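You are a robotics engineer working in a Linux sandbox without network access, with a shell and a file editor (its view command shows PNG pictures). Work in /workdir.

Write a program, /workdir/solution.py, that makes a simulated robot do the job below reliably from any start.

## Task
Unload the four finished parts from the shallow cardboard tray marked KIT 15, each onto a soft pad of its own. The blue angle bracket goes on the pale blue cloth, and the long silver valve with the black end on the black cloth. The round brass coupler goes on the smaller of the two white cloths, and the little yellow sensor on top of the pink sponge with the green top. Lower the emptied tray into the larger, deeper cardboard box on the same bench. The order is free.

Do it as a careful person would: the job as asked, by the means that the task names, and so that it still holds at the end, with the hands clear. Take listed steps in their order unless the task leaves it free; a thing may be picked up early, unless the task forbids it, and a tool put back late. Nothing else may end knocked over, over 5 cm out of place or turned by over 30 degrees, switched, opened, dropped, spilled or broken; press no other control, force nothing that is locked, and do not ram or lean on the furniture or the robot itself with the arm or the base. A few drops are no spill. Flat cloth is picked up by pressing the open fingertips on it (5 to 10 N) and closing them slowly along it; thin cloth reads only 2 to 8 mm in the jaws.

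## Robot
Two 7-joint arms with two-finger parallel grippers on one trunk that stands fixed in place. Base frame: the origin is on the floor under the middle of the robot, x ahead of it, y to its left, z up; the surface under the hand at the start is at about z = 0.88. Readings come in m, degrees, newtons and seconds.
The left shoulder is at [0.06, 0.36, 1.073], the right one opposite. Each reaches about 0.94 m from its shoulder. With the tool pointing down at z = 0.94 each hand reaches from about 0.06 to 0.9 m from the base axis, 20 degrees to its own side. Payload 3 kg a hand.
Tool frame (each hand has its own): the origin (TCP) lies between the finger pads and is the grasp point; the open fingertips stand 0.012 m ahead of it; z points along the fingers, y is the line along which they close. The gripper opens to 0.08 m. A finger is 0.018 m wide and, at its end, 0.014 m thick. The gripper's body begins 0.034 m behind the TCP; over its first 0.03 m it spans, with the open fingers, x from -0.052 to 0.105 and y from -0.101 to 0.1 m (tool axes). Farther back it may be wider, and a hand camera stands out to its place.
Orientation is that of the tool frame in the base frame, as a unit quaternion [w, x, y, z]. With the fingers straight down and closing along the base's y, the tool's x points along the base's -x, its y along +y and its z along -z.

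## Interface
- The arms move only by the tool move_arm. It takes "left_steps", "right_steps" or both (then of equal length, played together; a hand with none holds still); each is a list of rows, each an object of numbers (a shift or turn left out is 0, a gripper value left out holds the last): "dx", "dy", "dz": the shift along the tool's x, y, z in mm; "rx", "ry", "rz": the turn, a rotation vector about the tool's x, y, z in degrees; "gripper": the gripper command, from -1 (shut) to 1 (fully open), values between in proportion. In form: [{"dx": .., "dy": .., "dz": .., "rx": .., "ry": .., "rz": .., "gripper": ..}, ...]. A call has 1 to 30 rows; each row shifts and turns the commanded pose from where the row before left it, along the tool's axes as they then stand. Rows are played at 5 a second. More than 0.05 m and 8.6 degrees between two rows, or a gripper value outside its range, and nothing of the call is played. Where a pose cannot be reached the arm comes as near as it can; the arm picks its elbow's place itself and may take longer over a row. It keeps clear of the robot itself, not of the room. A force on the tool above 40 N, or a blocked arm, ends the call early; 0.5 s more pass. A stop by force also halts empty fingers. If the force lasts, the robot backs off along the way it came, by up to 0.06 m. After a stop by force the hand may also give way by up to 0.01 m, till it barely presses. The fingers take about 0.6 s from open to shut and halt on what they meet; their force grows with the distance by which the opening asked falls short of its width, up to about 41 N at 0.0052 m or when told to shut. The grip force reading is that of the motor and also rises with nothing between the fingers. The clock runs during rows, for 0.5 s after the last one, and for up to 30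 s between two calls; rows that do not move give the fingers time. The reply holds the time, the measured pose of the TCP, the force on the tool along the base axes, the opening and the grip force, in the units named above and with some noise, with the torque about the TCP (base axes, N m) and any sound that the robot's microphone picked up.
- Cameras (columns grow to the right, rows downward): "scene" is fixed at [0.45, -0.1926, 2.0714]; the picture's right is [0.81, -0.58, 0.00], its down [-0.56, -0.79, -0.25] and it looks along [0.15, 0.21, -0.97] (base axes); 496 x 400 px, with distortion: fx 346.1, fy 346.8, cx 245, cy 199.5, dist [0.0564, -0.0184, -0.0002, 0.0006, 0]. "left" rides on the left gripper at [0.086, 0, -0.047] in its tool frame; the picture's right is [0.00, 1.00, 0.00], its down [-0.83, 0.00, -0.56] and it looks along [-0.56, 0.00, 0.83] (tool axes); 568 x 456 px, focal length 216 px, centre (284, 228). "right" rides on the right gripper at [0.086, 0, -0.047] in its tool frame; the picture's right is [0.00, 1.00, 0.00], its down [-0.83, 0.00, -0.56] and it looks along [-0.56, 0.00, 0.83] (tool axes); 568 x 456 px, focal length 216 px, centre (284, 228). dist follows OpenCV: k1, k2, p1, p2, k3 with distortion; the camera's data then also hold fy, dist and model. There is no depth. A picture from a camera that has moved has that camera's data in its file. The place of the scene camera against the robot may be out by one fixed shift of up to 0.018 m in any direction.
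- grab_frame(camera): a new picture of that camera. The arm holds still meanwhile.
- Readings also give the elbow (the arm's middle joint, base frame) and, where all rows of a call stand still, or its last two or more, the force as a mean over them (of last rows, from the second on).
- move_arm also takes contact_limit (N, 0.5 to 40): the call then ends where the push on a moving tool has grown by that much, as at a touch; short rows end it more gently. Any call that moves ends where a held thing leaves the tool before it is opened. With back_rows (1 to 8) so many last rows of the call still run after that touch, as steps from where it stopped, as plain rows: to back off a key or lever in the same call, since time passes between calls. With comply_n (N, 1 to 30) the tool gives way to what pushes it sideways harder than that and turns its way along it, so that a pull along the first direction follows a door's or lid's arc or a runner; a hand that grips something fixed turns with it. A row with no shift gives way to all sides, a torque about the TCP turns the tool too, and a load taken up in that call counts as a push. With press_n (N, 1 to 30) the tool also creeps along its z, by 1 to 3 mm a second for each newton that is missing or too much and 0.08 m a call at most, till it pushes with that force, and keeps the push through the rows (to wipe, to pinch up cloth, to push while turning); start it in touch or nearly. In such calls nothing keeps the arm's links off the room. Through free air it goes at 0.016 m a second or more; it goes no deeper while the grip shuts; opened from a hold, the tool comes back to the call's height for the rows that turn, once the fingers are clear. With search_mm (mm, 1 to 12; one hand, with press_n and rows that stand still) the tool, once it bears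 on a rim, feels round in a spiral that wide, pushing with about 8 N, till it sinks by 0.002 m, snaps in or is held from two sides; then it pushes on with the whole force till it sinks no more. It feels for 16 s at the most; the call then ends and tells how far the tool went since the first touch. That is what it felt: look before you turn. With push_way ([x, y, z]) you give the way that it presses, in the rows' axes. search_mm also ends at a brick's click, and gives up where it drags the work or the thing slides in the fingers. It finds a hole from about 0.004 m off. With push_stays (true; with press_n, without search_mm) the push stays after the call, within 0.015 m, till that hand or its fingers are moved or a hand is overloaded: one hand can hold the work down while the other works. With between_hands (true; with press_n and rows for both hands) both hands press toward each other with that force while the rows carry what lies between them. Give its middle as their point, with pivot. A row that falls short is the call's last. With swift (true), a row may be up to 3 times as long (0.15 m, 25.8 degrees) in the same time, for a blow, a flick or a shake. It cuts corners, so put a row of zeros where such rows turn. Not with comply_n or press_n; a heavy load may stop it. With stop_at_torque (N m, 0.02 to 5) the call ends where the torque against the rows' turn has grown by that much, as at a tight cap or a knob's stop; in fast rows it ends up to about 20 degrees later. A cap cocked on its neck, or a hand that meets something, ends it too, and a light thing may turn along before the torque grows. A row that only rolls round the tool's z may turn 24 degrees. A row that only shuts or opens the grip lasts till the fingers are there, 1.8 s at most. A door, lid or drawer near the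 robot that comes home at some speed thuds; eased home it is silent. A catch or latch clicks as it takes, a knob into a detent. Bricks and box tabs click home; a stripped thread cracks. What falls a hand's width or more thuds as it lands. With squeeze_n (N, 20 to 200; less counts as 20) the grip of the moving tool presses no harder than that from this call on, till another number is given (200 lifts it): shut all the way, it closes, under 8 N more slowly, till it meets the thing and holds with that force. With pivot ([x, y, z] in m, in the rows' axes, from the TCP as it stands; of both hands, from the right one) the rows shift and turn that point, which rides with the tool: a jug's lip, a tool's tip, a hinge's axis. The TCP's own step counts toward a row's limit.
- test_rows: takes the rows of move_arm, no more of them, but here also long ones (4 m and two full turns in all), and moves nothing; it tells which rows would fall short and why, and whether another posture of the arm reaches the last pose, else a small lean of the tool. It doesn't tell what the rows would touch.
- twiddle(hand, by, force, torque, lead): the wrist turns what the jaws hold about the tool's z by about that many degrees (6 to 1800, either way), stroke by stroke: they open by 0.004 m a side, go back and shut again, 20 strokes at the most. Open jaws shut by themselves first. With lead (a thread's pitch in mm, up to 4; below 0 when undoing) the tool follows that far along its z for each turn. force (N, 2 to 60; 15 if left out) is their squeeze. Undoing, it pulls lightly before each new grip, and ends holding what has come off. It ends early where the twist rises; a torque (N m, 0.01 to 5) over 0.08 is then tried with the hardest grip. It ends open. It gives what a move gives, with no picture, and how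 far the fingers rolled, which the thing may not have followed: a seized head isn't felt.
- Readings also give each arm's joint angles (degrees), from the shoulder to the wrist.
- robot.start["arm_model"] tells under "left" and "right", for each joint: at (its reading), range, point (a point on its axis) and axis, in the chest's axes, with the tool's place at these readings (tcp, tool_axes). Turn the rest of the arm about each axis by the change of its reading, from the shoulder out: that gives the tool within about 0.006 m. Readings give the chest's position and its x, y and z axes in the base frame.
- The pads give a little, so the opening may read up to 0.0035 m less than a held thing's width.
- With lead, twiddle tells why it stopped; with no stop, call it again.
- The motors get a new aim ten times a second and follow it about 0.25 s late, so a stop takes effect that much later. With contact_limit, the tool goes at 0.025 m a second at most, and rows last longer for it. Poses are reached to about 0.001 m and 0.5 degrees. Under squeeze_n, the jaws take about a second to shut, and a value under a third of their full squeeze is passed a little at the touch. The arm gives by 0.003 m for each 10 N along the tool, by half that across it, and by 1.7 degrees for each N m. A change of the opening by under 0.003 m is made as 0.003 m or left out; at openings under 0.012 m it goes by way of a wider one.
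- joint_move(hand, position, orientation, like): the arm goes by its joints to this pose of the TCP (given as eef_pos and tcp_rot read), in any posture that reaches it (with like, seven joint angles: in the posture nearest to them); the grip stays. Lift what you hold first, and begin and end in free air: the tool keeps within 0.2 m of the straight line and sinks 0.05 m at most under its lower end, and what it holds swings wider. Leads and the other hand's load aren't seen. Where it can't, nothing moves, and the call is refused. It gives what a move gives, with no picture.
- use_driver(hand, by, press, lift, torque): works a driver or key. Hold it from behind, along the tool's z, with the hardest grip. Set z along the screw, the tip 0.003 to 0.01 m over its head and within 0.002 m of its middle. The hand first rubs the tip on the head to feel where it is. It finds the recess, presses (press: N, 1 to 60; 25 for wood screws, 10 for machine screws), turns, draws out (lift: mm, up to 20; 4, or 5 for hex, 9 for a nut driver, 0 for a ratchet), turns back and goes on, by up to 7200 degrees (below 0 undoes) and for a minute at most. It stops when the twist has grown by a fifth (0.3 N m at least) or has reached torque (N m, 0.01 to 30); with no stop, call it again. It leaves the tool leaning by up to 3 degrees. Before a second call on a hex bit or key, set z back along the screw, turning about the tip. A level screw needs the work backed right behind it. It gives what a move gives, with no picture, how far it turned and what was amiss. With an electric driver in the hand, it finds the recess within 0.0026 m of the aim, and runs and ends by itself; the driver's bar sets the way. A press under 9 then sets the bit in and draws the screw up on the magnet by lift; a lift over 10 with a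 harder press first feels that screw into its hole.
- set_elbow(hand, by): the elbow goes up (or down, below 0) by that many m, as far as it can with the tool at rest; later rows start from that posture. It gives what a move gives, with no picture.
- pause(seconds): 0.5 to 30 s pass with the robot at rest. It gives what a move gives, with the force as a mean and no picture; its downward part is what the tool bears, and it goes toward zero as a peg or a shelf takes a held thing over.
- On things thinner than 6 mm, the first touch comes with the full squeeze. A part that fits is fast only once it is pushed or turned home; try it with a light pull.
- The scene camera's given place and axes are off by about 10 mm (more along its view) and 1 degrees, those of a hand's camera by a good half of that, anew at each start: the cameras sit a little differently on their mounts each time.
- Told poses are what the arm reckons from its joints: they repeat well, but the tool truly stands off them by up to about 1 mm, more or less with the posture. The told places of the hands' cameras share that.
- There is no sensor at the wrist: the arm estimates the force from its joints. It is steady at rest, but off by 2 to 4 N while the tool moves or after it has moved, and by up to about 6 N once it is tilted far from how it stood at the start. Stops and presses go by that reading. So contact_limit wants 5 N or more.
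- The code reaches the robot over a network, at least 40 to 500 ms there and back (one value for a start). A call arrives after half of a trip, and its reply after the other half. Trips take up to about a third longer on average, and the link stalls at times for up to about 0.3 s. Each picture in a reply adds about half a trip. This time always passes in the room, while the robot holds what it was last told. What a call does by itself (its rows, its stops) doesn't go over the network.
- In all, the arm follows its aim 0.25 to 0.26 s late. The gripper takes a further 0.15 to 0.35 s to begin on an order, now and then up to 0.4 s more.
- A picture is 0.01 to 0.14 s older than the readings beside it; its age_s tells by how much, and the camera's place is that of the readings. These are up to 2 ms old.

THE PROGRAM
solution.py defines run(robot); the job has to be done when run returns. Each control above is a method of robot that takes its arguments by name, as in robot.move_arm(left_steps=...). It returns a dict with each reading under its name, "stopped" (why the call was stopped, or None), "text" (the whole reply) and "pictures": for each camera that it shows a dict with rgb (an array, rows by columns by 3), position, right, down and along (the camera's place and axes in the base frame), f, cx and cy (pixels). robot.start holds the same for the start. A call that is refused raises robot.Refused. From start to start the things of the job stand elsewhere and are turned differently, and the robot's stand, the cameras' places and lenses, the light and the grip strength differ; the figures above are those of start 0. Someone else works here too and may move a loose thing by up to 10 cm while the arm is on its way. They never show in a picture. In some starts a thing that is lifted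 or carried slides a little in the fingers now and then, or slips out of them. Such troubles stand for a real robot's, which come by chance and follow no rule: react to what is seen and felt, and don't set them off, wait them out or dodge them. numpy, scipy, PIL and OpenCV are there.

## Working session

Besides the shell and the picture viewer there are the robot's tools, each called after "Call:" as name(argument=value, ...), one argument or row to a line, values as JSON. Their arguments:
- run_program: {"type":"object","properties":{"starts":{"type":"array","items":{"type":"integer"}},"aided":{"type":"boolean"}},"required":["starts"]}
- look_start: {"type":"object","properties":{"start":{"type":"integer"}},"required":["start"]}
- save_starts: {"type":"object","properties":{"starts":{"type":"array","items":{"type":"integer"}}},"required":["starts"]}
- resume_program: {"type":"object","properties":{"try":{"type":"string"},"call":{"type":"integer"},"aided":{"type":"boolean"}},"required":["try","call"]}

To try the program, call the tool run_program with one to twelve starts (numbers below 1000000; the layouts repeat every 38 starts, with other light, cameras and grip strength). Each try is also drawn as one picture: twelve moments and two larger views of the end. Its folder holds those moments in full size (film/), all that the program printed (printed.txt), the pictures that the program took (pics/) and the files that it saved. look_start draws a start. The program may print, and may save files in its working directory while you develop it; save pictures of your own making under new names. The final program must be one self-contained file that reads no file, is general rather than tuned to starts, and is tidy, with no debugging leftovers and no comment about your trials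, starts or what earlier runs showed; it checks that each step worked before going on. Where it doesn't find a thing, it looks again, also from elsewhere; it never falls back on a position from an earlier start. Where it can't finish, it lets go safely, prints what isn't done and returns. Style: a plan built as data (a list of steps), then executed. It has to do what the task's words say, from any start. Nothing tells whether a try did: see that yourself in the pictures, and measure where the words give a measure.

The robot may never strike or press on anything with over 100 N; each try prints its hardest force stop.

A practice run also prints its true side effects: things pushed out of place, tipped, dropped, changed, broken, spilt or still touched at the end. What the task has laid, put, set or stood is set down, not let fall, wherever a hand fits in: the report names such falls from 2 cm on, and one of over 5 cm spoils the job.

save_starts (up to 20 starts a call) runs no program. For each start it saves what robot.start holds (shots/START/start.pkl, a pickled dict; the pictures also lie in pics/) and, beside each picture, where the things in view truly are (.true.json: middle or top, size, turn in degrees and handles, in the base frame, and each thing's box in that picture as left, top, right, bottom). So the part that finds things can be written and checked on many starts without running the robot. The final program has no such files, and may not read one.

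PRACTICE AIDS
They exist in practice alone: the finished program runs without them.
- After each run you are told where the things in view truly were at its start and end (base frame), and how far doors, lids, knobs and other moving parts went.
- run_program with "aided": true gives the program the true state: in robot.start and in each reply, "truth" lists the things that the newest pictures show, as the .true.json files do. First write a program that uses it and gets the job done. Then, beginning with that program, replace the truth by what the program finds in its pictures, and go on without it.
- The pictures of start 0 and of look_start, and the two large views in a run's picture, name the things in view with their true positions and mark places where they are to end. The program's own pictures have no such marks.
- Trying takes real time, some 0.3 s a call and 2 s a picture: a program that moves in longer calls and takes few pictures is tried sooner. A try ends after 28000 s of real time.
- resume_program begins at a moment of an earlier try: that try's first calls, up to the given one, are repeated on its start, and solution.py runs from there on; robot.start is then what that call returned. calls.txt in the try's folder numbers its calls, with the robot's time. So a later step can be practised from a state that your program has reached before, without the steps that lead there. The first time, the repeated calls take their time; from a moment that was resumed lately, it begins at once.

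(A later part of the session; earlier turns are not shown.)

```bash
cd /workdir && cat dev/p4.py
```

```text
# ---------------------------------------------------------------------------------------- planning

# Where a thing may be gripped, in its own frame: the block, a point, the closing direction, the width (mm).
Site = namedtuple('Site', 'block point axis width')
SITES = {
    'bracket': [Site(1, (0, 22.5, 30), Y, 5), Site(0, (0, -10, 2.5), Z, 5), Site(1, (0, 22.5, 20), X, 60)],
    'valve': [Site(0, (-2, 0, 15), Y, 30), Site(0, (-2, 0, 17), Z, 40)],
    'coupler': [Site(0, (0, 0, 26), turn(Z, a) @ X, 25) for a in np.radians(range(0, 180, 15))],
    'sensor': [Site(0, (-6, 0, 11), Y, 26), Site(0, (-6, 0, 11), Z, 22)],
    'tray': [Site(1, (0, -88, 35), Y, 4), Site(2, (0, 88, 35), Y, 4),
             Site(3, (-118, 0, 35), X, 4), Site(4, (118, 0, 35), X, 4)],
}
# How high a thing is carried; depths of the TCP under its top and plays of the open fingers, each with a cost;
# how far past the expected touch it is lowered; the squeeze (N).
Handling = namedtuple('Handling', 'rise depths plays overshoot squeeze')
PART = Handling(0.06, ((0.018, 0), (0.011, 0.3), (0.004, 0.9)), ((0.011, 0), (0.007, 0.4), (0.005, 1.4)), 0.012, 200)
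HANDLING = dict.fromkeys(SITES, PART) | {'tray': Handling(0.12, ((0.006, 0),), ((0.007, 0),), 0, 200)}
LEANS = np.radians([0, 6, 12, 18, 25, 32, 40, 50, -6, -12, -20, -30, -40])
FURNITURE_MARGIN = 0.01

# A grip, a set-down or a viewpoint: the tool's pose, and the posture at which the way down to it begins.
Stance = namedtuple('Stance', 'cost arm pose above')
# What a hand holds or is about to hold: the thing's pose in the tool frame and where it lay, its width there,
# and the opening that goes around it.
Hold = namedtuple('Hold', 'name inside origin width opening')
# A way to slide a thing: the stance in which it is touched, the hold if it is gripped, the shift, all that it moves.
Slide = namedtuple('Slide', 'cost stance hold shift names')
RANDOM = np.random.default_rng(0)


def cost_of(stance):
    return stance.cost if stance else np.inf


def nearest_rest(shape, pose):
    return max(shape.rests, key=lambda rest: rest[2] @ pose[2, :3])


def load_spheres(hold):
    """Points along the edges of a held thing, in the tool frame, as spheres without size."""
    points = apply(hold.inside, SHAPES[hold.name].edge_points)
    return np.c_[points, np.zeros(len(points))]


class Room:
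    """The bench, the given things on it and the bulk of the other arm, for measuring clearances."""

    def __init__(self, things, other=None):
        self.blocks = [(pose, block, FURNITURE_MARGIN if name == 'mixer' else 0)
                       for name, pose in things.items() for block in SHAPES[name].blocks if 'cloth' not in name]
        self.other = other

    def clearance(self, centres, radii):
        """For each set of spheres, the least distance to anything."""
        least = centres[..., 2] - BENCH
        low, high = centres.reshape(-1, 3).min(0), centres.reshape(-1, 3).max(0)
        for pose, block, margin in self.blocks:
            corners = apply(pose, block.corners)
            if np.maximum(corners.min(0) - high, low - corners.max(0)).max() < 0.12:
                outside = np.abs((centres - pose[:3, 3]) @ pose[:3, :3] - block.centre) - block.half
                distance = np.linalg.norm(np.maximum(outside, 0), axis=-1) + np.minimum(outside.max(-1), 0)
                least = np.minimum(least, distance - margin)
        return (least - radii).min(-1)

    def tool_clearance(self, poses, spheres):
        return self.clearance(apply(poses, spheres[:, :3]), spheres[:, 3])

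    def arm_clearance(self, arm, joints):
        bulk = arm.bulk(joints)
        least = self.clearance(bulk[..., :len(arm.radii), :], arm.radii)
        if self.other is not None:
            least = np.minimum(least, np.linalg.norm(bulk[..., None, :] - self.other, axis=-1).min((-1, -2)) - 0.15)
        return least

    def hides(self, eye, points):
        return np.min([crossings(eye, points, pose, block) for pose, block, _ in self.blocks], 0) < 1


def stances(arm, room, poses, costs, rise):
    """The stances in which the arm reaches the tool poses from rise above them, clear of everything, cheapest first."""
    index, swivels = np.tile(np.arange(len(poses)), len(SWIVELS)), np.repeat(SWIVELS, len(poses))
    low, reached = arm.solve(poses[index], arm.first_guess(poses[index], swivels))
    index, low = index[reached], low[reached]
    if len(index):
        above, reached = arm.solve(raised(poses[index], rise), low, 8)
        free = np.minimum(room.arm_clearance(arm, low), room.arm_clearance(arm, above))
        totals = costs[index] + 3 * shortfall(free, 0.04) + arm.strain(above) + 0.04 * np.abs(above - arm.joints).sum(1)
        usable = reached & (free > 0.003) & (np.abs(above - low).max(1) < 0.7)
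        yield from (Stance(totals[k], arm, poses[index[k]], above[k]) for k in totals.argsort() if usable[k])


def best_stance(arm, room, poses, costs, hand, rise=0, load=None):
    """The cheapest of the tool poses that the arm can reach, with room for the hand and its load on the way down."""
    poses, costs, best = np.reshape(poses, (-1, 4, 4)), np.array(costs, float), None
    order = costs.argsort()
    order = order[np.linalg.norm(poses[order, :3, 3] - WRIST * poses[order, :3, 2] - arm.shoulder, axis=1) < REACH]
    for batch in (order[first:first + 100] for first in range(0, len(order), 100)):
        if costs[batch[0]] >= cost_of(best):
            break
        batch = batch[room.tool_clearance(poses[batch], hand) > 0.001]
        for stance in stances(arm, room, poses[batch], costs[batch], rise) if len(batch) else ():
            if stance.cost >= cost_of(best):
                break
            way = moved(stance.pose, np.linspace(0, rise, 6)[:, None] * Z)
            clear = room.tool_clearance(way, hand).min()
            if load is not None:
                clear = min(clear, room.tool_clearance(raised(way, 0.008), load).min())
            cost = stance.cost + 3 * shortfall(clear, 0.007)
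            if clear > 0.001 and cost < cost_of(best):
                best = stance._replace(cost=cost)
    return best


def grips(arm, room, name, pose):
    """The best ways for an arm to grip a thing as it lies, for each lean of the tool: stance and hold."""
    shape, handling, groups = SHAPES[name], HANDLING[name], {}
    bottom = apply(pose, shape.corners)[:, 2].min()
    for number, site in enumerate(SITES[name]):
        axis = pose[:3, :3] @ site.axis
        if abs(axis[2]) > 0.45:
            continue
        x, y, _ = apply(pose, np.array([site.point]) / 1000)[0]
        top = apply(pose, shape.blocks[site.block].corners)[:, 2].max()
        for sign, lean, (depth, cost) in product((1, -1), LEANS, handling.depths):
            along = unit(axis[2] * axis - Z)
            rotation = np.c_[np.cross(sign * axis, along), sign * axis, along] @ turn(Y, lean)
            kind = (lean, site.width, sign) if name != 'tray' else (lean, site.width, sign, number)
            groups.setdefault(kind, []).append((frame(rotation, (x, y, max(top - depth, bottom + 0.018))),
                                                cost + (lean / 0.6) ** 2 + site.width / 60))
    options = []
    for (_, width, *_), rows in groups.items():
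        poses, costs = map(np.array, zip(*rows))
        best = None, None
        for play, penalty in handling.plays:
            if costs.min() + penalty < cost_of(best[0]):
                opening = min(width / 1000 + 2 * play, FULL_OPENING)
                stance = best_stance(arm, room, poses, costs + penalty, hand_spheres(opening), handling.rise)
                if cost_of(stance) < cost_of(best[0]):
                    inside = np.linalg.inv(stance.pose) @ pose
                    best = stance, Hold(name, inside, pose, width / 1000, opening)
        options += [best] if best[0] else []
    return sorted(options, key=lambda option: option[0].cost)


def attitudes(hold):
    """Rotations in which a held thing may touch down, each with a cost: as it lay, or tipped a little between the pads."""
    rest = nearest_rest(SHAPES[hold.name], hold.origin)
    return [(rest @ turn(hold.inside[1, :3], np.radians(tilt)), (tilt / 3) ** 2) for tilt in (0, -4, 4, -8, 8)]


def landings_on_pad(hold, pad_name, pad):
    """Poses for a held part on its pad, with costs that favour the pad's middle."""
    shape, high, landings = SHAPES[hold.name], SHAPES[pad_name].high, []
    shifts = [np.zeros(3)] + [turn(Z, angle) @ X * share * high[:2].min()
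                              for share in (0.2, 0.4, 0.6) for angle in np.radians([90, 140, 180, 220, 270])]
    for (rotation, cost), yaw, shift in product(attitudes(hold), heading(pad) + np.radians(range(0, 360, 15)), shifts):
        pose = shape.lying(turn(Z, yaw) @ rotation, *(pad[:3, 3] + shift)[:2], BENCH + high[2])
        border = (high - np.abs((apply(pose, shape.corners) - pad[:3, 3]) @ pad[:3, :3]))[:, :2].min()
        offset = np.linalg.norm(shift) / high[:2].min()
        if border > 0:
            landings.append((pose, cost + (offset / 0.3) ** 2 + 1.5 * shortfall(border, 0.015)))
    return landings


def landings_in_box(hold, box):
    """Poses for the tray in the box. The far edge goes down first, so that the hand's body stays above the rim."""
    gripped = np.linalg.inv(hold.inside)[:3, 3]
    side = np.eye(3)[np.abs(gripped[:2]).argmax()] * np.sign(gripped)
    landings = []
    for yaw, tilt, back, aside in product((0, np.pi), np.radians([3, 4, 5, 6, 8]), (0.008, 0.012, 0.016), (0, -0.01, 0.01)):
        level = box[:3, :3] @ turn(Z, yaw)
        x, y, _ = box[:3, 3] + level @ (aside * np.cross(Z, side) - back * side)
        landings.append((SHAPES['tray'].lying(level @ turn(np.cross(side, Z), tilt), x, y, BENCH + SHEET),
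                         (2 * gripped @ side * tilt / 0.025) ** 2 + (aside / 0.02) ** 2 + ((back - 0.012) / 0.01) ** 2))
    return landings


def landings_aside(hold, things):
    """Poses for a held thing on bare bench, with costs that favour places which both arms reach well."""
    shape = SHAPES[hold.name]
    spots = bench_spots(things['mixer'], 0.04)
    margins = [(shape.radius + 0.05, 0), (shape.radius + 0.015, 2)]
    return [(shape.lying(turn(Z, yaw) @ attitudes(hold)[0][0], x, y, BENCH), cost + 10 * np.hypot(x - BETWEEN_ARMS[0], y))
            for margin, cost in margins for x, y, _ in spots[is_bare(things, spots, margin, hold.name)]
            for yaw in np.radians(range(0, 360, 30))]


def set_down(arm, room, hold, landings):
    poses = np.reshape([pose for pose, _ in landings], (-1, 4, 4)) @ np.linalg.inv(hold.inside)
    return best_stance(arm, room, poses, [cost for _, cost in landings], hand_spheres(hold.opening),
                       HANDLING[hold.name].rise, load_spheres(hold))


def bench_spots(mixer, spacing):
    """A grid of points over the stretch of bench where the job lies."""
    x, y = np.mgrid[-0.36:0.3:spacing, -0.12:1.11:spacing].reshape(2, -1)
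    return apply(mixer, np.c_[x, y, np.zeros_like(x)])


def distance_from(shape, pose, points):
    """How far points lie from a thing, or from the space over it."""
    level = points * (1, 1, 0) + apply(pose, shape.middle[None]) * Z
    outside = np.abs(apply(np.linalg.inv(pose), level) - shape.middle) - (shape.high - shape.middle)
    return np.linalg.norm(np.maximum(outside, 0), axis=1)


def is_bare(things, points, margin, *ignored):
    """Which points on the bench lie more than the margin from the things, and from its edges."""
    local = apply(np.linalg.inv(things['mixer']), points)
    bare = (local[:, 0] > margin - 0.4) & (local[:, 0] < 0.32 - margin) & (local[:, 1] < 1.15 - margin)
    for name, pose in things.items():
        if name not in ignored:
            bare &= distance_from(SHAPES[name], pose, points) > margin
    return bare


def best_pull(arm, things, cargo):
    """A way to slide the tray, with its cargo, by one wall toward the robot."""
    tray, best = things['tray'], None
    around = Room({name: pose for name, pose in things.items() if name not in ('tray', *cargo)})
    rim = apply(tray, SHAPES['tray'].edges[0][:, 0]) * (1, 1, 0) + BENCH * Z

    def remoteness(shift):
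        return np.linalg.norm((tray[:3, 3] + shift - BETWEEN_ARMS)[:2])

    for grip, hold in grips(arm, Room(things), 'tray', tray):
        normal = unit(grip.pose[:3, 1] * (1, 1, 0))
        shifts = [turn(Z, a) @ normal * length for a in np.radians([-35, -18, 0, 18, 35])
                  for length in np.arange(-0.21, 0.22, 0.03)]
        for shift in sorted(shifts, key=remoteness):
            cost = 0.3 * grip.cost + 20 * remoteness(shift)
            if cost >= cost_of(best) or remoteness(shift) > remoteness(0) - 0.04:
                break
            swept = (rim + np.linspace(0.3, 1, 5)[:, None, None] * shift).reshape(-1, 3)
            if (is_bare(things, swept, 0.012, 'tray', *cargo).all()
                    and best_stance(arm, around, moved(grip.pose, shift), [0], hand_spheres(hold.opening), PART.rise)):
                best = Slide(cost, grip, hold, shift, ('tray', *cargo))
    return best


def best_drag(arm, things, name):
    """A way to slide a hemmed-in part into the open, with the shut fingertips pressed on its top."""
    shape, pose, hand = SHAPES[name], things[name], hand_spheres(0)
    around = Room({other: place for other, place in things.items() if other != name})
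    poses, costs = [], []
    for block, yaw, lean in product(shape.blocks, np.radians(range(0, 360, 30)), np.radians([0, 15, -15, 30])):
        corners = apply(pose, block.corners)
        poses.append(frame(turn(Z, heading(pose) + yaw) @ DOWN @ turn(Y, lean), (*corners.mean(0)[:2], corners[:, 2].max() + 0.02)))
        costs.append(30 * np.linalg.norm(block.centre - shape.middle) + (lean / 0.3) ** 2)
    press = best_stance(arm, Room(things), poses, costs, hand, PART.rise)
    if not press:
        return None
    outline = apply(pose, shape.edge_points)
    outline[:, 2] = outline[:, 2].min() + 0.004
    shifts = np.array([turn(Z, a) @ X * length for a in np.radians(range(0, 360, 20)) for length in (0.02, 0.035, 0.05)])
    costs = 10 * np.linalg.norm(shifts, axis=1) - 100 * around.clearance(outline + shifts[:, None] + 0.033 * Z, 0)
    for cost, shift in sorted(zip(costs, shifts), key=lambda option: option[0]):
        way = np.linspace(0, 1, 6)[:, None] * shift
        free = around.clearance(outline + way[:, None], 0)
        if (free[1:].min() > min(free[0], 0.002) and around.tool_clearance(moved(press.pose, way - 0.008 * Z), hand).min() > -0.001
                and best_stance(arm, around, moved(press.pose, shift), [0], hand, PART.rise)):
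            return Slide(press.cost + cost, press, None, shift, (name,))
    return None


def spheres_in_flight(arm):
    """The hand and what it holds."""
    hand = hand_spheres(arm.opening)
    return np.r_[hand, load_spheres(arm.hold)] if arm.hold else hand


def overhang(arm):
    """How far a wide load sticks out to one side of the hand, as a shift in the tool frame. It hides that side."""
    aside = apply(arm.hold.inside, SHAPES[arm.hold.name].middle[None])[0, 1] if arm.hold else 0
    return aside * Y * (abs(aside) > 0.05)


def lookout(arm, room, stance):
    """The posture, near the start of the way down to a stance, from which the camera sees past the load."""
    start, aside = arm.tool_at(stance.above), overhang(arm)
    if not aside.any():
        return stance.above
    shifts = np.array([share * start[:3, :3] @ aside + up * Z for share, up in product((1, 0.5, 0), (0.06, 0.12))])
    found = best_stance(arm, room, moved(start, shifts), range(len(shifts)),
                        spheres_in_flight(arm) + (0, 0, 0, 0.015))
    return (found or stance).above


def viewpoint(arm, room, point, height, earlier=()):
    """A stance from which the arm's camera sees a point from about that height, and not from an earlier place."""
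    poses, costs = [], []
    for yaw, slant, scale in product(np.radians(range(0, 360, 30)), np.radians([8, 20, 32, 42]), (1, 1.3, 1.7)):
        rotation = turn(Z, yaw) @ DOWN
        eye = point + scale * height * (Z + np.tan(slant) * rotation[:, 0])
        if not room.hides(eye, point[None])[0]:
            poses.append(frame(rotation, eye + rotation @ (overhang(arm) - NOMINAL_MOUNT[:3, 3])))
            costs.append(slant ** 2 + 2 * (scale - 1) + 2 * sum(shortfall(np.linalg.norm(eye - e), 0.15) for e in earlier))
    return best_stance(arm, room, poses, costs, spheres_in_flight(arm) + (0, 0, 0, 0.025))


def parking_place(arm, room):
    """A stance high up and far out on the arm's own side."""
    places = list(product((0.36, 0.44, 0.52), (0.5, 0.44, 0.38, 0.32, 0.26, 0.2)))
    poses = np.array([frame(DOWN, (x, y * arm.outward, BENCH + 0.33)) for x, y in places])
    return best_stance(arm, room, poses, np.array([4 * x - 12 * y for x, y in places]),
                       hand_spheres(FULL_OPENING) + (0, 0, 0, 0.03))


def waypoints(arm, goal, count=400):
    """Random postures around the straight way to the goal, with the tool turned as it is on that way."""
    spread = np.linspace(0.12, 1, count)[:, None]
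    seeds = arm.joints + RANDOM.choice([0, 0.25, 0.5, 0.75, 1], (count, 1)) * (goal - arm.joints)
    shifts = 0.32 * spread * RANDOM.uniform((-1, -1, -0.4), 1, (count, 3))
    poses = moved(arm.tool_at(seeds), np.maximum(shifts, (-1, -1, 0)))
    seeds[:, 2:3] += RANDOM.choice([0, 0, -0.8, 0.8], (count, 1)) * spread
    postures, reached = arm.solve(poses, seeds)
    return postures[reached & (np.abs(postures - seeds).max(1) < 1.5)]


def route(arm, room, goal, shunned=()):
    """Postures that lead to the goal by straight joint moves, clear of everything and no higher than need be.

    The TCP passes over none of the shunned things. None if no such way is found."""
    spheres = spheres_in_flight(arm)

    def clearances(joints):
        tool = arm.tool_at(joints)
        return np.column_stack([room.arm_clearance(arm, joints), room.tool_clearance(tool, spheres)]
                               + [distance_from(shape, pose, tool[:, :3, 3]) - 0.03 for shape, pose in shunned])

    def is_clear(one, other):
        return (clearances(np.linspace(one, other, int(np.abs(other - one).sum() / 0.1) + 3)) > needed).all()

    nodes = np.array([arm.joints, goal])
    needed = np.minimum(clearances(nodes).min(0) - 0.003, 0.018)
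    if is_clear(*nodes):
        return [goal]
    nodes = np.r_[nodes, waypoints(arm, goal)]
    nodes = nodes[(clearances(nodes) > 0.02).all(1) | (np.arange(len(nodes)) < 2)]
    places = arm.tool_at(nodes)[:, :3, 3]
    heights = places[:, 2] - BENCH
    lengths, checked = cdist(places, places) + 0.05 * cdist(nodes, nodes) + (heights + heights[:, None]) / 2 + 0.1, set()
    for _ in range(600):
        onward, path = dijkstra(lengths, indices=1, return_predecessors=True)[1], [0]
        while path[-1] not in (1, -9999):
            path.append(onward[path[-1]])
        if path[-1] != 1:
            break
        for leg in sorted(set(zip(path, path[1:])) - checked, key=min):
            if not is_clear(*nodes[list(leg)]):
                lengths[leg] = lengths[leg[::-1]] = 0
                break
            checked.add(leg)
        else:
            return list(nodes[path[1:]])
    return None
```

```bash
cd /workdir && cat dev/p6.py
```

```text
# ----------------------------------------------------------------------------------------- the job

Step = namedtuple('Step', 'thing goal')
PLAN = [
    Step('bracket', 'blue cloth'),
    Step('valve', 'black cloth'),
    Step('coupler', 'small white cloth'),
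    Step('sensor', 'sponge'),
    Step('tray', 'box'),
]
ATTEMPTS, ROUNDS, DETOURS, SLIDES = 5, 4, 2, 3
# Costs of a transfer: worth pulling the tray nearer for, worth dragging the part for; of a stop to grip it anew.
AWKWARD, HARD, DETOUR = 5.5, 8, 20
# Forces (N): of a light press, of a touch, of something in the way, and of something in the way of a sliding tray.
PRESS, TOUCH, BUMP, DRAG = 4, 6, 9, 20

# A thing's way to a goal: the grip and the hold with which it is carried.
Transfer = namedtuple('Transfer', 'cost grip hold goal')


class Job:
    """Carries out the steps of the plan, checking each move by sight and by feel."""

    def __init__(self, robot):
        self.robot, self.bench = robot, Bench()
        self.arms = [Arm(robot, side) for side in ('left', 'right')]
        self.parking, self.eyes, self.fallen, self.missed_grips = {}, {}, set(), []
        self.detours, self.slides = Counter(), Counter()

    # Moving about

    def other(self, arm):
        return self.arms[arm is self.arms[0]]

    def parked(self, arm):
        if arm not in self.parking:
            self.parking[arm] = parking_place(arm, Room({'mixer': self.bench.things['mixer']}))
        return self.parking[arm].above if self.parking[arm] else arm.joints

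    def room(self, arm, *ignored):
        """What an arm has to keep clear of while the other one is parked."""
        other = self.other(arm)
        return Room(self.bench.without(arm.hold and arm.hold.name, *ignored), other.bulk(self.parked(other)))

    def travel(self, arm, posture):
        """Move to a posture. If there is a way round, a part is not carried over what it could be lost in."""
        if np.abs(posture - arm.joints).max() > np.radians(3):
            other, held = self.other(arm), arm.hold and arm.hold.name
            room = Room(self.bench.without(held), other.bulk(other.joints))
            shunned = [(SHAPES[name], self.bench.things[name]) for name in ('box', 'mixer') if held in PARTS]
            way = route(arm, room, posture, shunned) or route(arm, room, posture)
            if not way:
                raise Trouble(f'the {arm.side} arm has no clear way')
            for joints in way:
                arm.swing(joints)

    def park(self, arm):
        self.travel(arm, self.parked(arm))

    def approach(self, stance):
        self.park(self.other(stance.arm))
        self.travel(stance.arm, stance.above)

    def effort(self, stance):
        """The cost of a stance, with that of first parking the other arm."""
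        other = stance and self.other(stance.arm)
        return cost_of(stance) + 0.5 * bool(other and np.abs(other.joints - self.parked(other)).max() > 0.1)

    # Looking

    def survey(self):
        """Look all round by rolling the wrists alone, as the room is not known yet; calibrate on what is seen."""
        views = [View(self.robot.start['pictures'][arm.side], arm.camera, arm.opening) for arm in self.arms]
        for angles in ((-100, 200, -100), (-50, 100, -50)):
            for count, angle in enumerate(angles, 1):
                rows = [{'rz': angle / 10}] * 10
                reply = self.robot.move_arm(left_steps=rows, right_steps=rows)
                for arm in self.arms:
                    arm.read(reply)
                    views += [arm.look()] if count < len(angles) else []
            for arm in self.arms:
                own = [view for view in views if view.camera is arm.camera]
                arm.camera.balance(own)
                align_on_pads(arm.camera, own)
            self.calibrate(views)
            mixer, evidence = guess_mixer(views)
            if evidence > 8:
                break
        else:
            raise Trouble('the ink mixer, which tells where the bench stands, is not in sight')
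        self.bench.things['mixer'] = mixer
        for names in (SEARCH_ORDER[:5], SEARCH_ORDER):
            for name in names:
                self.bench.locate(name, views)
            self.calibrate(views)
        self.bench.things['mixer'] = fit(views, SHAPES['mixer'], mixer, freedoms=np.eye(6)[:2]).pose
        for name in SEARCH_ORDER:
            if not self.bench.knows(name) and name != 'large white cloth':
                self.find(name, views)

    def calibrate(self, views):
        things = {name: self.bench.things[name] for name in SEARCH_ORDER[:5] if self.bench.knows(name)}
        calibrate([arm.camera for arm in self.arms], views, things, self.bench.blocks)
        self.bench.things.update(things)

    def look(self, arm, *wanted):
        view = arm.look()
        if arm.hold:
            self.check_seat(arm, view)
            view.blank_out(SHAPES[arm.hold.name], self.bench.things[arm.hold.name])
        self.bench.update(view, wanted, arm.hold and arm.hold.name)
        return view

    def look_at(self, point, height, eyes=()):
        """Take a picture of a point from above, away from the given places; a hand that holds something does so itself."""
        arms = [arm for arm in self.arms if arm.hold] or self.arms
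        stance = min((viewpoint(arm, self.room(arm), point, height, eyes) for arm in arms), key=self.effort)
        if not stance:
            return None
        self.approach(stance)
        if not stance.arm.hold and stance.arm.opening < FULL_OPENING - 0.005:
            stance.arm.set_fingers(FULL_OPENING)
        return self.look(stance.arm)

    def find(self, name, earlier=()):
        """Look for a thing where it was last seen, then at the nearest stretches of bench not seen yet."""
        bench, views, eyes = self.bench, [], self.eyes.setdefault(name, [])
        spots = bench_spots(bench.things['mixer'], 0.05) + 0.02 * Z
        anchor = name if name in bench.things else 'tray' if name in PARTS and bench.knows('tray') else None
        centre = bench.middle(anchor) * (1, 1, 0) + (BENCH + 0.05) * Z if anchor else BETWEEN_ARMS
        targets = [centre] * 2 if anchor else []
        open_spots = spots[np.linalg.norm(spots - centre, axis=1).argsort()]
        open_spots = open_spots[is_bare({'mixer': bench.things['mixer']}, open_spots, 0.02)]
        for _ in range(12):
            for view in [*earlier, *views]:
                open_spots = open_spots[~self.shows(view, open_spots)] if len(open_spots) else open_spots
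            if not targets and not len(open_spots):
                break
            target, open_spots = (targets.pop(), open_spots) if targets else (open_spots[0], open_spots[1:])
            view = self.look_at(target, 0.17 + SHAPES[name].radius * 0.8, eyes[-4:])
            if view:
                views.append(view)
                eyes.append(view.pose()[:3, 3])
                if bench.locate(name, views) or len(views) > 1 and bench.locate(name, [view]):
                    return
        raise Trouble(f'the {name} was not found')

    def shows(self, view, points):
        """Which of the points the view shows well."""
        eye = view.pose()[:3, 3]
        in_picture = cv2.erode(view.unobstructed(), np.ones((31, 31)), borderValue=0)
        return ((sample(in_picture, view.project(points).clip(-9, 2000)) > 0.5) & (unit(eye - points)[:, 2] > 0.7)
                & ~Room(self.bench.without(*PARTS, 'sponge', *self.bench.doubtful)).hides(eye, points))

    def make_sure_of(self, *names):
        for name in names:
            if not self.bench.knows(name):
                self.find(name)

    def check_seat(self, arm, view):
        """See how the held thing sits now: it may have slid down or turned between the pads."""
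        shape, pose, closing = SHAPES[arm.hold.name], arm.pose @ arm.hold.inside, arm.pose[:3, 1]
        slid = fit([view], shape, pose, (), (12, 8, 5, 3), np.array([[*Z, 0, 0, 0], [0, 0, 0, *closing]]))
        if slid.match > max(judge([view], shape, pose).match + 0.25, ELSEWHERE.match):
            pose = slid.pose
            arm.hold = arm.hold._replace(inside=np.linalg.inv(arm.pose) @ pose)
        self.bench.things[arm.hold.name] = pose

    # Choosing

    def best_transfer(self, name, goal):
        """The grip with which a thing is most easily both taken up and set down: at its goal or, failing that, aside."""
        options = [(grip.cost + self.bad_luck(grip), grip, hold) for arm in self.arms
                   for grip, hold in grips(arm, self.room(arm), name, self.bench.things[name])]
        places, best = {goal: 0, ASIDE: DETOUR} if self.detours[name] < DETOURS else {goal: 0}, None
        for place, (cost, grip, hold) in product(places, sorted(options, key=lambda option: option[0])):
            if cost + places[place] < cost_of(best):
                landing = set_down(grip.arm, self.room(grip.arm, name), hold, self.bench.landings(hold, place))
                best = min(best, Transfer(cost + places[place] + cost_of(landing), grip, hold, place), key=cost_of)
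        return best

    def bad_luck(self, grip):
        """A cost for trying a grip again that has failed."""
        return 1.5 * sum(np.abs(grip.pose - pose)[:3, 3].max() < 0.015 and gap(grip.pose, pose)[1] < 0.15 for pose in self.missed_grips)

    def cost_after(self, slide, step):
        """What a step's transfer would cost after a slide."""
        before = self.bench.things
        self.bench.things = before | {name: moved(before[name], slide.shift) for name in slide.names}
        cost, self.bench.things = cost_of(self.best_transfer(*step)), before
        return cost

    # Handling

    def take_hold(self, grip, hold):
        """Go to a grip, look once more, come down around the thing and close the fingers on it."""
        arm, name, handling = grip.arm, hold.name, HANDLING[hold.name]
        self.approach(grip)
        arm.set_fingers(hold.opening)
        self.look(arm, name)
        if not self.bench.knows(name):
            raise Trouble(f'the {name} is no longer where it was')
        pose = self.bench.things[name]
        if name == 'coupler' and pose[2, 2] * hold.origin[2, 2] > 0.9:
            pose = frame(hold.origin[:3, :3], pose[:3, 3])
        target = pose @ np.linalg.inv(hold.inside)
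        distance, angle = gap(target, grip.pose)
        hand = hand_spheres(hold.opening) - (0, 0, 0, 0.001)
        if distance > 0.02 or angle > 0.3 or not best_stance(arm, self.room(arm), target, [0], hand, handling.rise):
            raise Trouble(f'the {name} lies differently now')
        arm.line(raised(target, 0.05))
        if arm.line(target, contact_limit=BUMP):
            arm.set_fingers(0, squeeze_n=handling.squeeze)
            arm.hold = hold._replace(inside=np.linalg.inv(arm.pose) @ pose, origin=pose)
            if self.has_hold(arm) and arm.opening < hold.width + 0.004:
                return arm
        arm.hold = hold
        self.release(arm)
        self.bench.doubtful.add(name)
        self.missed_grips.append(target)
        raise Trouble(f'the grip on the {name} failed')

    def has_hold(self, arm):
        return arm.opening > max(arm.hold.width - 0.009, 0.0004)

    def release(self, arm):
        """Open the fingers and draw the hand straight up."""
        hold, arm.hold = arm.hold, None
        arm.set_fingers(hold.opening)
        arm.line(raised(arm.pose, np.clip(BENCH + 0.16 - arm.pose[2, 3], 0, HANDLING[hold.name].rise)))

    def lose(self, arm):
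        """Give up a hold, and note where the thing is to be looked for."""
        name = arm.hold.name
        self.bench.things[name] = self.bench.settled(name, arm.pose @ arm.hold.inside)
        self.bench.doubtful.add(name)
        self.release(arm)

    def check_hold(self, arm):
        """If the held thing has slipped out, give up this attempt."""
        if arm.stopped:
            arm.read(self.robot.pause(seconds=0.7))
        if not self.has_hold(arm):
            name = arm.hold.name
            self.fallen.add(name)
            self.lose(arm)
            raise Trouble(f'the {name} slipped out of the fingers')

    def lower(self, arm, target):
        """Lower the held thing till it rests. Tells whether it came to rest where it should."""
        handling = HANDLING[arm.hold.name]
        arm.line(raised(target, handling.rise - 0.012))
        if not arm.stopped and arm.line(raised(target, 0.014), contact_limit=BUMP):
            for _ in range(2):
                arm.line(raised(target, -handling.overshoot), speed=0.012, contact_limit=TOUCH)
                if arm.pose[2, 3] < target[2, 3] + 0.005 or not self.has_hold(arm):
                    break
        touched, height = arm.stopped, arm.pose[2, 3] - target[2, 3]
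        self.check_hold(arm)
        return height < 0.014 and bool(touched or not handling.overshoot)

    def try_landing(self, arm, goal):
        """Carry the held thing to its goal, see that the goal is still there, and lower it. Tells whether it rests."""
        name, watched = arm.hold.name, [goal] if goal in SHAPES else []
        self.make_sure_of(*watched)
        hold, before = arm.hold, dict(self.bench.things)
        stance = set_down(arm, self.room(arm), hold, self.bench.landings(hold, goal))
        if not stance:
            raise Trouble(f'the {name} cannot be set down as it is held')
        self.travel(arm, lookout(arm, self.room(arm), stance))
        self.look(arm, *watched)
        if arm.hold is not hold or not all(map(self.bench.knows, watched)):
            return False
        target = stance.pose
        for other in watched:
            target = self.bench.things[other] @ np.linalg.inv(before[other]) @ target
        if gap(target, stance.pose)[0] > 0.008 or gap(target, stance.pose)[1] > 0.1:
            return False
        self.travel(arm, stance.above)
        if self.lower(arm, target):
            return True
        arm.line(raised(arm.pose, max(arm.tool_at(stance.above)[2, 3] - arm.pose[2, 3], 0)))
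        self.bench.doubtful.update(watched)
        return False

    def put_down(self, arm, goal):
        name = arm.hold.name
        for _ in range(ATTEMPTS):
            try:
                if self.try_landing(arm, goal):
                    self.bench.things[name] = self.bench.settled(name, arm.pose @ arm.hold.inside)
                    self.fallen.discard(name)
                    self.release(arm)
                    return
            except Trouble:
                if arm.hold:
                    self.check_hold(arm)
                raise
        raise Trouble(f'the {name} could not be set down')

    def let_go(self):
        """Put back whatever a hand still holds; if there is no way to, lower it onto what lies below."""
        for arm in self.arms:
            try:
                if arm.hold:
                    self.put_down(arm, BACK)
            except Trouble as trouble:
                print(trouble)
            if arm.hold:
                arm.line(raised(arm.pose, BENCH - arm.pose[2, 3]), contact_limit=TOUCH)
                self.lose(arm)

    def drag(self, slide):
        """Slide a part with the shut fingertips pressed on its top. Tells the shift."""
        arm, press = slide.stance.arm, slide.stance.pose
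        self.approach(slide.stance)
        arm.set_fingers(0)
        arm.line(raised(press, 0.025))
        arm.line(raised(press, -0.018), speed=0.02, contact_limit=TOUCH)
        start = arm.pose
        if arm.stopped and start[2, 3] < press[2, 3] + 0.003:
            arm.line(moved(start, slide.shift), speed=0.02, press_n=PRESS)
        shift = (arm.pose - start)[:3, 3]
        arm.line(raised(arm.pose, PART.rise))
        return shift

    def pull(self, slide):
        """Slide the tray by one of its walls. Tells the shift."""
        arm = self.take_hold(slide.stance, slide.hold)
        start = arm.pose
        arm.line(moved(start, slide.shift), contact_limit=DRAG)
        shift = (arm.pose - start)[:3, 3]
        self.release(arm)
        return shift

    def ease(self, step, cost):
        """Slide the step's thing, or the tray with it, if that makes its transfer cheaper. Tells whether it did."""
        things, cargo, slides = self.bench.things, self.bench.cargo(), []
        if step.thing in ('tray', *cargo):
            slides.append(min((best_pull(arm, things, cargo) for arm in self.arms), key=cost_of))
        if step.thing in PARTS and cost > HARD:
            slides.append(min((best_drag(arm, things, step.thing) for arm in self.arms), key=cost_of))
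        slide = min((slide._replace(cost=self.cost_after(slide, step)) for slide in slides if slide), key=cost_of, default=None)
        if not slide or not (slide.cost < cost - 1 or cost == np.inf) or self.slides[step.thing] == SLIDES:
            return False
        self.slides[step.thing] += 1
        shift = self.pull(slide) if slide.hold else self.drag(slide)
        for name in slide.names:
            self.bench.things[name] = self.bench.settled(name, moved(self.bench.things[name], shift))
        self.bench.doubtful.add(slide.names[0])
        self.find(slide.names[0])
        return True

    def move(self, step):
        """Carry a thing to its goal or, where no arm can do that well in one go, make it easier first."""
        transfer = self.best_transfer(*step)
        if cost_of(transfer) > AWKWARD and self.ease(step, cost_of(transfer)):
            return
        if not transfer:
            self.bench.doubtful.add(step.thing)
            raise Trouble(f'there is no way to carry the {step.thing} to the {step.goal}')
        arm = self.take_hold(transfer.grip, transfer.hold)
        self.bench.fresh.clear()
        arm.line(raised(arm.pose, HANDLING[step.thing].rise))
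        self.check_hold(arm)
        self.put_down(arm, transfer.goal)
        if transfer.goal == ASIDE:
            self.detours[step.thing] += 1
        self.look(arm, step.thing)

    def carry_out(self, step):
        """Do a step, unless it is done. A thing that fell onto its goal is taken up and set down properly."""
        for attempt in range(ATTEMPTS + 1):
            try:
                self.let_go()
                self.make_sure_of(*step)
                done = self.bench.holds(step) and (step.thing not in self.fallen or attempt > 2)
                if done or attempt == ATTEMPTS or step.thing == 'tray' and self.bench.cargo():
                    return
                self.move(step)
            except Trouble as trouble:
                print(trouble)

    def inspect(self, step):
        """Look at a finished step once more from above, unless it has been seen since the last move."""
        if self.bench.holds(step) and not self.bench.fresh.issuperset(step):
            view = self.look_at(self.bench.middle(step.goal) + 0.04 * Z, 0.13 + SHAPES[step.goal].radius * 0.8)
            if view:
                self.bench.update(view, step)

    def withdraw(self):
        self.let_go()
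        for arm in self.arms:
            self.park(arm)


def run(robot):
    job = Job(robot)
    try:
        job.survey()
        for _ in range(ROUNDS):
            for step in PLAN:
                job.carry_out(step)
            for step in reversed(PLAN):
                job.inspect(step)
            if all(map(job.bench.holds, PLAN)):
                break
    except Trouble as trouble:
        print(trouble)
    if 'mixer' in job.bench.things:
        try:
            job.withdraw()
        except Trouble as trouble:
            print(trouble)
    for step in PLAN:
        print(f'{"done" if job.bench.holds(step) else "NOT done"}: {step.thing} to the {step.goal}')
```

```bash
cd /workdir && cat dev/mock.py && cat dev/state.py && cat dev/zlog.py && cat dev/build.sh && cat dev/ed.py && cat dev/tr.py && ls runs
```

```text
"""logic test without physics or pictures: python dev/mock.py layout:seed ... (seed 0 = no disturbance)"""
import sys,traceback; sys.path.insert(0,'/workdir/dev')
import t7, lib
from t7 import *
class Fake:
    def __init__(s,arm): s.p=arm.pose@NOMINAL_MOUNT
    def pose(s): return s.p
    def blank_out(s,*a): pass
def episode(s,seed,verbose=False):
    rng=np.random.default_rng(seed*100+s); W=Bench(); W.things=layout(s); r=R(); r.start=U.load(s); log=[]; st=dict(held=None,worst=(1,''),n=0,moved=not seed,slips=2*(seed%2),zmax=0)
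    lib.print=lambda *a:log.append(' '.join(map(str,a)))
    def free(n,p):
        sh=SHAPES[n]; pts=apply(p,sh.edge_points)
        if n in PARTS: return Room(W.without(n)).clearance(pts+.004*Z,0)>.0005 and is_bare({'mixer':W.things['mixer']},pts,0).all()
        return is_bare(W.without(n,*PARTS),pts*(1,1,0)+BENCH*Z,.005).all()
    def person(n):
        for _ in range(200):
            d=turn(Z,rng.uniform(0,7))@X*rng.uniform(.04,.1); p=moved(W.things[n],d)
            if free(n,p) and (n not in W.cargo() or W.covers('tray',apply(p,SHAPES[n].middle[None])[0])):
                for c in W.cargo()*(n=='tray'): W.things[c]=moved(W.things[c],d)
                W.things[n]=p; st['moved']=True; log.append('<%s moved %s>'%(n,d[:2].round(2))); return
    def noisy(n): 
        p=W.things[n]; return shifted(SHAPES[n],p,np.r_[rng.normal(0,.001,2),0,0,0,rng.normal(0,.0015/SHAPES[n].radius)])@p
    def see(job,n): job.bench.things[n]=noisy(n); job.bench.doubtful.discard(n); job.bench.fresh.add(n)
    def check(arm,qs,what):
        h=st['held']; room=Room(W.without(h and h[0]),job.other(arm).bulk(job.other(arm).joints)); c=min(room.arm_clearance(arm,qs).min(),room.tool_clearance(arm.tool_at(qs),hand_spheres(arm.opening)).min() if what=='swing' else 1)
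        if c<st['worst'][0]: st['worst']=(round(c,3),what)
    def put(arm,q):
        arm.joints=q; arm.pose=arm.tool_at(q); arm.stopped=None; st['n']+=1
        if st['held'] and st['held'][2] is arm: W.things[st['held'][0]]=arm.pose@st['held'][1]
    def swing(arm,q):
        qs=np.linspace(arm.joints,q,20); h=st['held']
        if h and h[2] is arm and st['slips'] and rng.random()<.3:
            k=rng.integers(1,20); put(arm,qs[k]); n=h[0]; sh=SHAPES[n]
            for _ in range(50):
                p=W.settled(n,frame(turn(Z,rng.uniform(0,7))@sh.rests[rng.integers(len(sh.rests))] if n in PARTS and rng.random()<.5 else W.things[n][:3,:3],W.things[n][:3,3]+rng.normal(0,.02,3)))
                if free(n,p):
                    W.things[n]=p; st['held']=None; st['slips']-=1; arm.opening=0; arm.stopped='left'; raise Trouble('slip')
        check(arm,qs,'swing'); put(arm,q); st['zmax']=max(st['zmax'],arm.pose[2,3]*bool(h))
    def line(arm,goal,speed=0,contact_limit=None,press_n=None,**k):
        h=st['held']; stop=None
        if contact_limit and h and contact_limit<15:
            p=goal@h[1]; d=apply(W.settled(h[0],p),SHAPES[h[0]].corners)[:,2].min()-apply(p,SHAPES[h[0]].corners)[:,2].min()
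            if d>0: goal=raised(goal,d); stop='touch'
        under=[n for n in PARTS if distance_from(SHAPES[n],W.things[n],arm.pose[None,:3,3])[0]<.001]
        if contact_limit==TOUCH and not h and under: goal=raised(goal,.01); stop='touch'
        if press_n: W.things[under[0]]=moved(W.things[under[0]],(goal-arm.pose)[:3,3]); log.append('<drag %s>'%under[0])
        if contact_limit==20:
            log.append('<pull>')
            for c in W.cargo(): W.things[c]=moved(W.things[c],(goal-arm.pose)[:3,3])
        q,ok=arm.solve(goal[None],arm.joints[None])
        if not ok[0]: log.append('<line marginal>')
        check(arm,np.linspace(arm.joints,q[0],5),'line'); put(arm,q[0]); arm.stopped=stop; return not stop
    def fingers(arm,o,**k):
        if st['held'] and o>0: n=st['held'][0]; W.things[n]=W.settled(n,W.things[n]); st['held']=None
        arm.opening=o
        if k and np.linalg.norm((W.things[st['want'].name]-job.bench.things[st['want'].name])[:3,3])<.008:
            n=st['want'].name; st['held']=(n,np.linalg.inv(arm.pose)@W.things[n],arm); arm.opening=st['want'].width
    job=Job(r); r.pause=lambda **k:None
    for a in job.arms: a.swing=swing.__get__(a); a.line=line.__get__(a); a.set_fingers=fingers.__get__(a); a.look=lambda a=a:Fake(a); a.read=lambda x:None
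    def update(view,wanted=(),held=None):
        for n in SEARCH_ORDER:
            if n!=held and (n in wanted or np.linalg.norm(view.pose()[:3,3]-W.middle(n))<.25): see(job,n)
    job.bench.update=update; job.check_seat=lambda a,v:job.bench.things.update({a.hold.name:a.pose@a.hold.inside})
    job.find=lambda n,e=():(job.look_at(W.middle(n)*(1,1,0)+.93*Z,.17+SHAPES[n].radius*.8),see(job,n))
    def survey(): job.bench.things={n:noisy(n) for n in W.things}; job.bench.things['mixer']=moved(W.things['mixer'],np.r_[rng.normal(0,.003,2),0])
    job.survey=survey; take,mv=job.take_hold,job.move; when=rng.integers(5); step=[None]
    def take_hold(g,h):
        st['want']=h
        if not st['moved'] and step[0]==PLAN[when]: person(step[0][int(rng.random()<.4)])
        if verbose: log.append('[%s %s w%.0f o%.0f z%.0f cl%.1f]'%(h.name,desc(g),1000*h.width,1000*h.opening,1000*(g.pose[2,3]-BENCH),1000*job.room(g.arm).tool_clearance(moved(g.pose,np.linspace(0,.06,7)[:,None]*Z),hand_spheres(h.opening)).min()))
        return take(g,h)
    def move(x): step[0]=x; mv(x)
    job.take_hold,job.move=take_hold,move; old=lib.Job; lib.Job=lambda r:job; t=time.process_time()
    try: lib.run(r)
    except Exception: log.append(traceback.format_exc())
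    lib.Job=old; ok=all(map(W.holds,PLAN)) and not st['held']
    print('%d:%d'%(s,seed),'ok' if ok else 'FAIL','n%d cpu%.0f z%.2f'%(st['n'],time.process_time()-t,st['zmax']),st['worst'] if st['worst'][0]<.004 else '',*['detours']*bool(+job.detours),*[x for x in dict.fromkeys(log) if not x.startswith('done') and x!='slip'],sep=' | ',flush=True)
    return job,W
if __name__=='__main__':
    for a in sys.argv[1:]: episode(*map(int,a.split(':')))
"""job_at(run, call): the Job as it was just before that call"""
import sys; sys.path.insert(0,'/workdir/dev')
from t7 import *
def job_at(run,call):
    L=U.runlog('/workdir/runs/'+run); r=R(); r.start=L[0][2]; job=Job(r); s=L[call][2]['snap'] if call<len(L) else L[0][2]['end']
    last=[x for _,_,x in L[:call] if 'left_eef_pos' in x][-1]
    job.bench.things=dict(s['things']); job.bench.doubtful=set(s['doubtful'])
    for a,h,(o,g) in zip(job.arms,s['holds'],s['cams']):
        a.read(last); a.hold=h and Hold(*h); a.camera.offset,a.camera.grey=o,g
    job.L=L; return job


# ---- dev logging (not part of the final program)
import pickle as _pickle, time as _time, traceback as _tb, builtins as _b, sys as _sys
_run, _init, _jobs, _notes, _said = run, Job.__init__, [], [], []
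def _new(self, robot): _init(self, robot); _jobs.append(self)
Job.__init__ = _new
def print(*a):
    t = ' '.join(map(str, a)); _notes.append(t)
    if _said.count(t) < 2: _b.print(t)
    _said.append(t)
def _snap():
    j = _jobs[-1]; f = _sys._getframe(2); where = []
    while f: where.append(f.f_code.co_name); f = f.f_back
    s = dict(things=dict(j.bench.things), doubtful=set(j.bench.doubtful), holds=[a.hold and tuple(a.hold) for a in j.arms],
             cams=[(a.camera.offset.copy(), a.camera.grey.copy()) for a in j.arms], notes=list(_notes), cpu=_time.process_time(),
             where=where[:where.index('run')][::-1])
    _notes.clear(); return s
class _Logged:
    def __init__(s, robot):
        s._r = robot; s.start = robot.start; s.Refused = robot.Refused; s.log = [('start', {}, dict(robot.start))]
    def __getattr__(s, name):
        f = getattr(s._r, name)
        def call(**k):
            snap = _snap(); r = f(**k); s.log.append((name, k, dict(r, snap=snap)))
            return r
        return call
def run(robot):
    L = _Logged(robot); t = _time.process_time()
    try: _run(L)
    except Exception: _tb.print_exc(file=_sys.stdout)
    finally:
        _b.print('cpu', round(_time.process_time() - t, 1)); L.log[0][2]['end'] = (lambda: _snap())(); _pickle.dump(L.log, open('log.pkl', 'wb'))
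#!/bin/sh
# dev/build.sh [final]
cd /workdir; if [ "$1" = final ]; then cat dev/p[0-9].py > solution.py; else cat dev/p[0-9].py dev/zlog.py > solution.py; fi
def sub(f,a,b):
    f='/workdir/dev/'+f; s=open(f).read(); assert s.count(a)==1,(f,a[:60],s.count(a)); open(f,'w').write(s.replace(a,b))
def between(f,a,b,new):
    """replace from the start of a up to (not including) b"""
    f='/workdir/dev/'+f; s=open(f).read(); assert s.count(a)==1,(f,a[:60],s.count(a)); i=s.index(a); j=s.index(b,i+1) if b else len(s); open(f,'w').write(s[:i]+new+s[j:])
"""python dev/tr.py RUN [from to]: compact trace"""
import sys; sys.path.insert(0,'/workdir/dev')
import util as U, numpy as np
from t2 import err, SHAPES
L=U.runlog('/workdir/runs/'+sys.argv[1]); a,b=(int(sys.argv[2]),int(sys.argv[3])) if len(sys.argv)>2 else (0,9999); T={}; prev=None; last=''
for i,(n,k,r) in enumerate(L[1:]+[('end',{},dict(snap=L[0][2]['end']))],1):
    s=r['snap']; out=[]
    if prev and L[i-1][0]=='grab_frame' or i==8:
        for name,p in s['things'].items():
            q=prev['things'].get(name)
            if q is None or np.abs(p-q)[:3,3].max()>.004 or np.abs(p-q).max()>.15:
                e=1000*np.linalg.norm((p-T[name])[:2,3]) if name in T else -1
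                if i!=8 or e>5 or p[2,2]<.9: out.append('%s(%.3f,%.3f%s)e%.0f'%(name,*p[:2,3],'' if p[2,2]>.9 else ' tilted',e))
        if s['doubtful']!=prev['doubtful']: out.append('doubt='+','.join(s['doubtful']))
    T.update(U.true_things(r.get('truth',[]))); 
    if a<=i<=b:
        if out: print('      ->',' '.join(out))
        for t in dict.fromkeys(s['notes']): print('      !!',t)
        w='/'.join(x for x in s['where'] if x not in('carry_out','transfer','move','travel','swing','play','line','put_down','approach','look','<genexpr>','make_sure_of')); w,last=('"' if w==last else w),w
        if n=='grab_frame': print(i,'pic',k['camera'][0],w)
        elif n!='end':
            h=k.get('hand') or('left' if 'left_steps' in k else 'right')
            print(i,n[0],h[0],'%.0f'%r['time_s'],'%.3f %.3f %.3f'%tuple(r[h+'_eef_pos']),'o%.1f'%(1000*r[h+'_opening']),w,(r['stopped'] or '').split(': ')[-1][:25])
    prev=s
003_start0
004_start0
005_start0
005_start1
005_start10
005_start11
005_start2
005_start3
005_start4
005_start5
005_start6
005_start7
005_start8
005_start9
006_start0
007_start0
008_start1
008_start2
008_start22
008_start27
008_start3
008_start8
009_start27
010_start0
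010_start1
010_start14
010_start27
010_start3
010_start5
```

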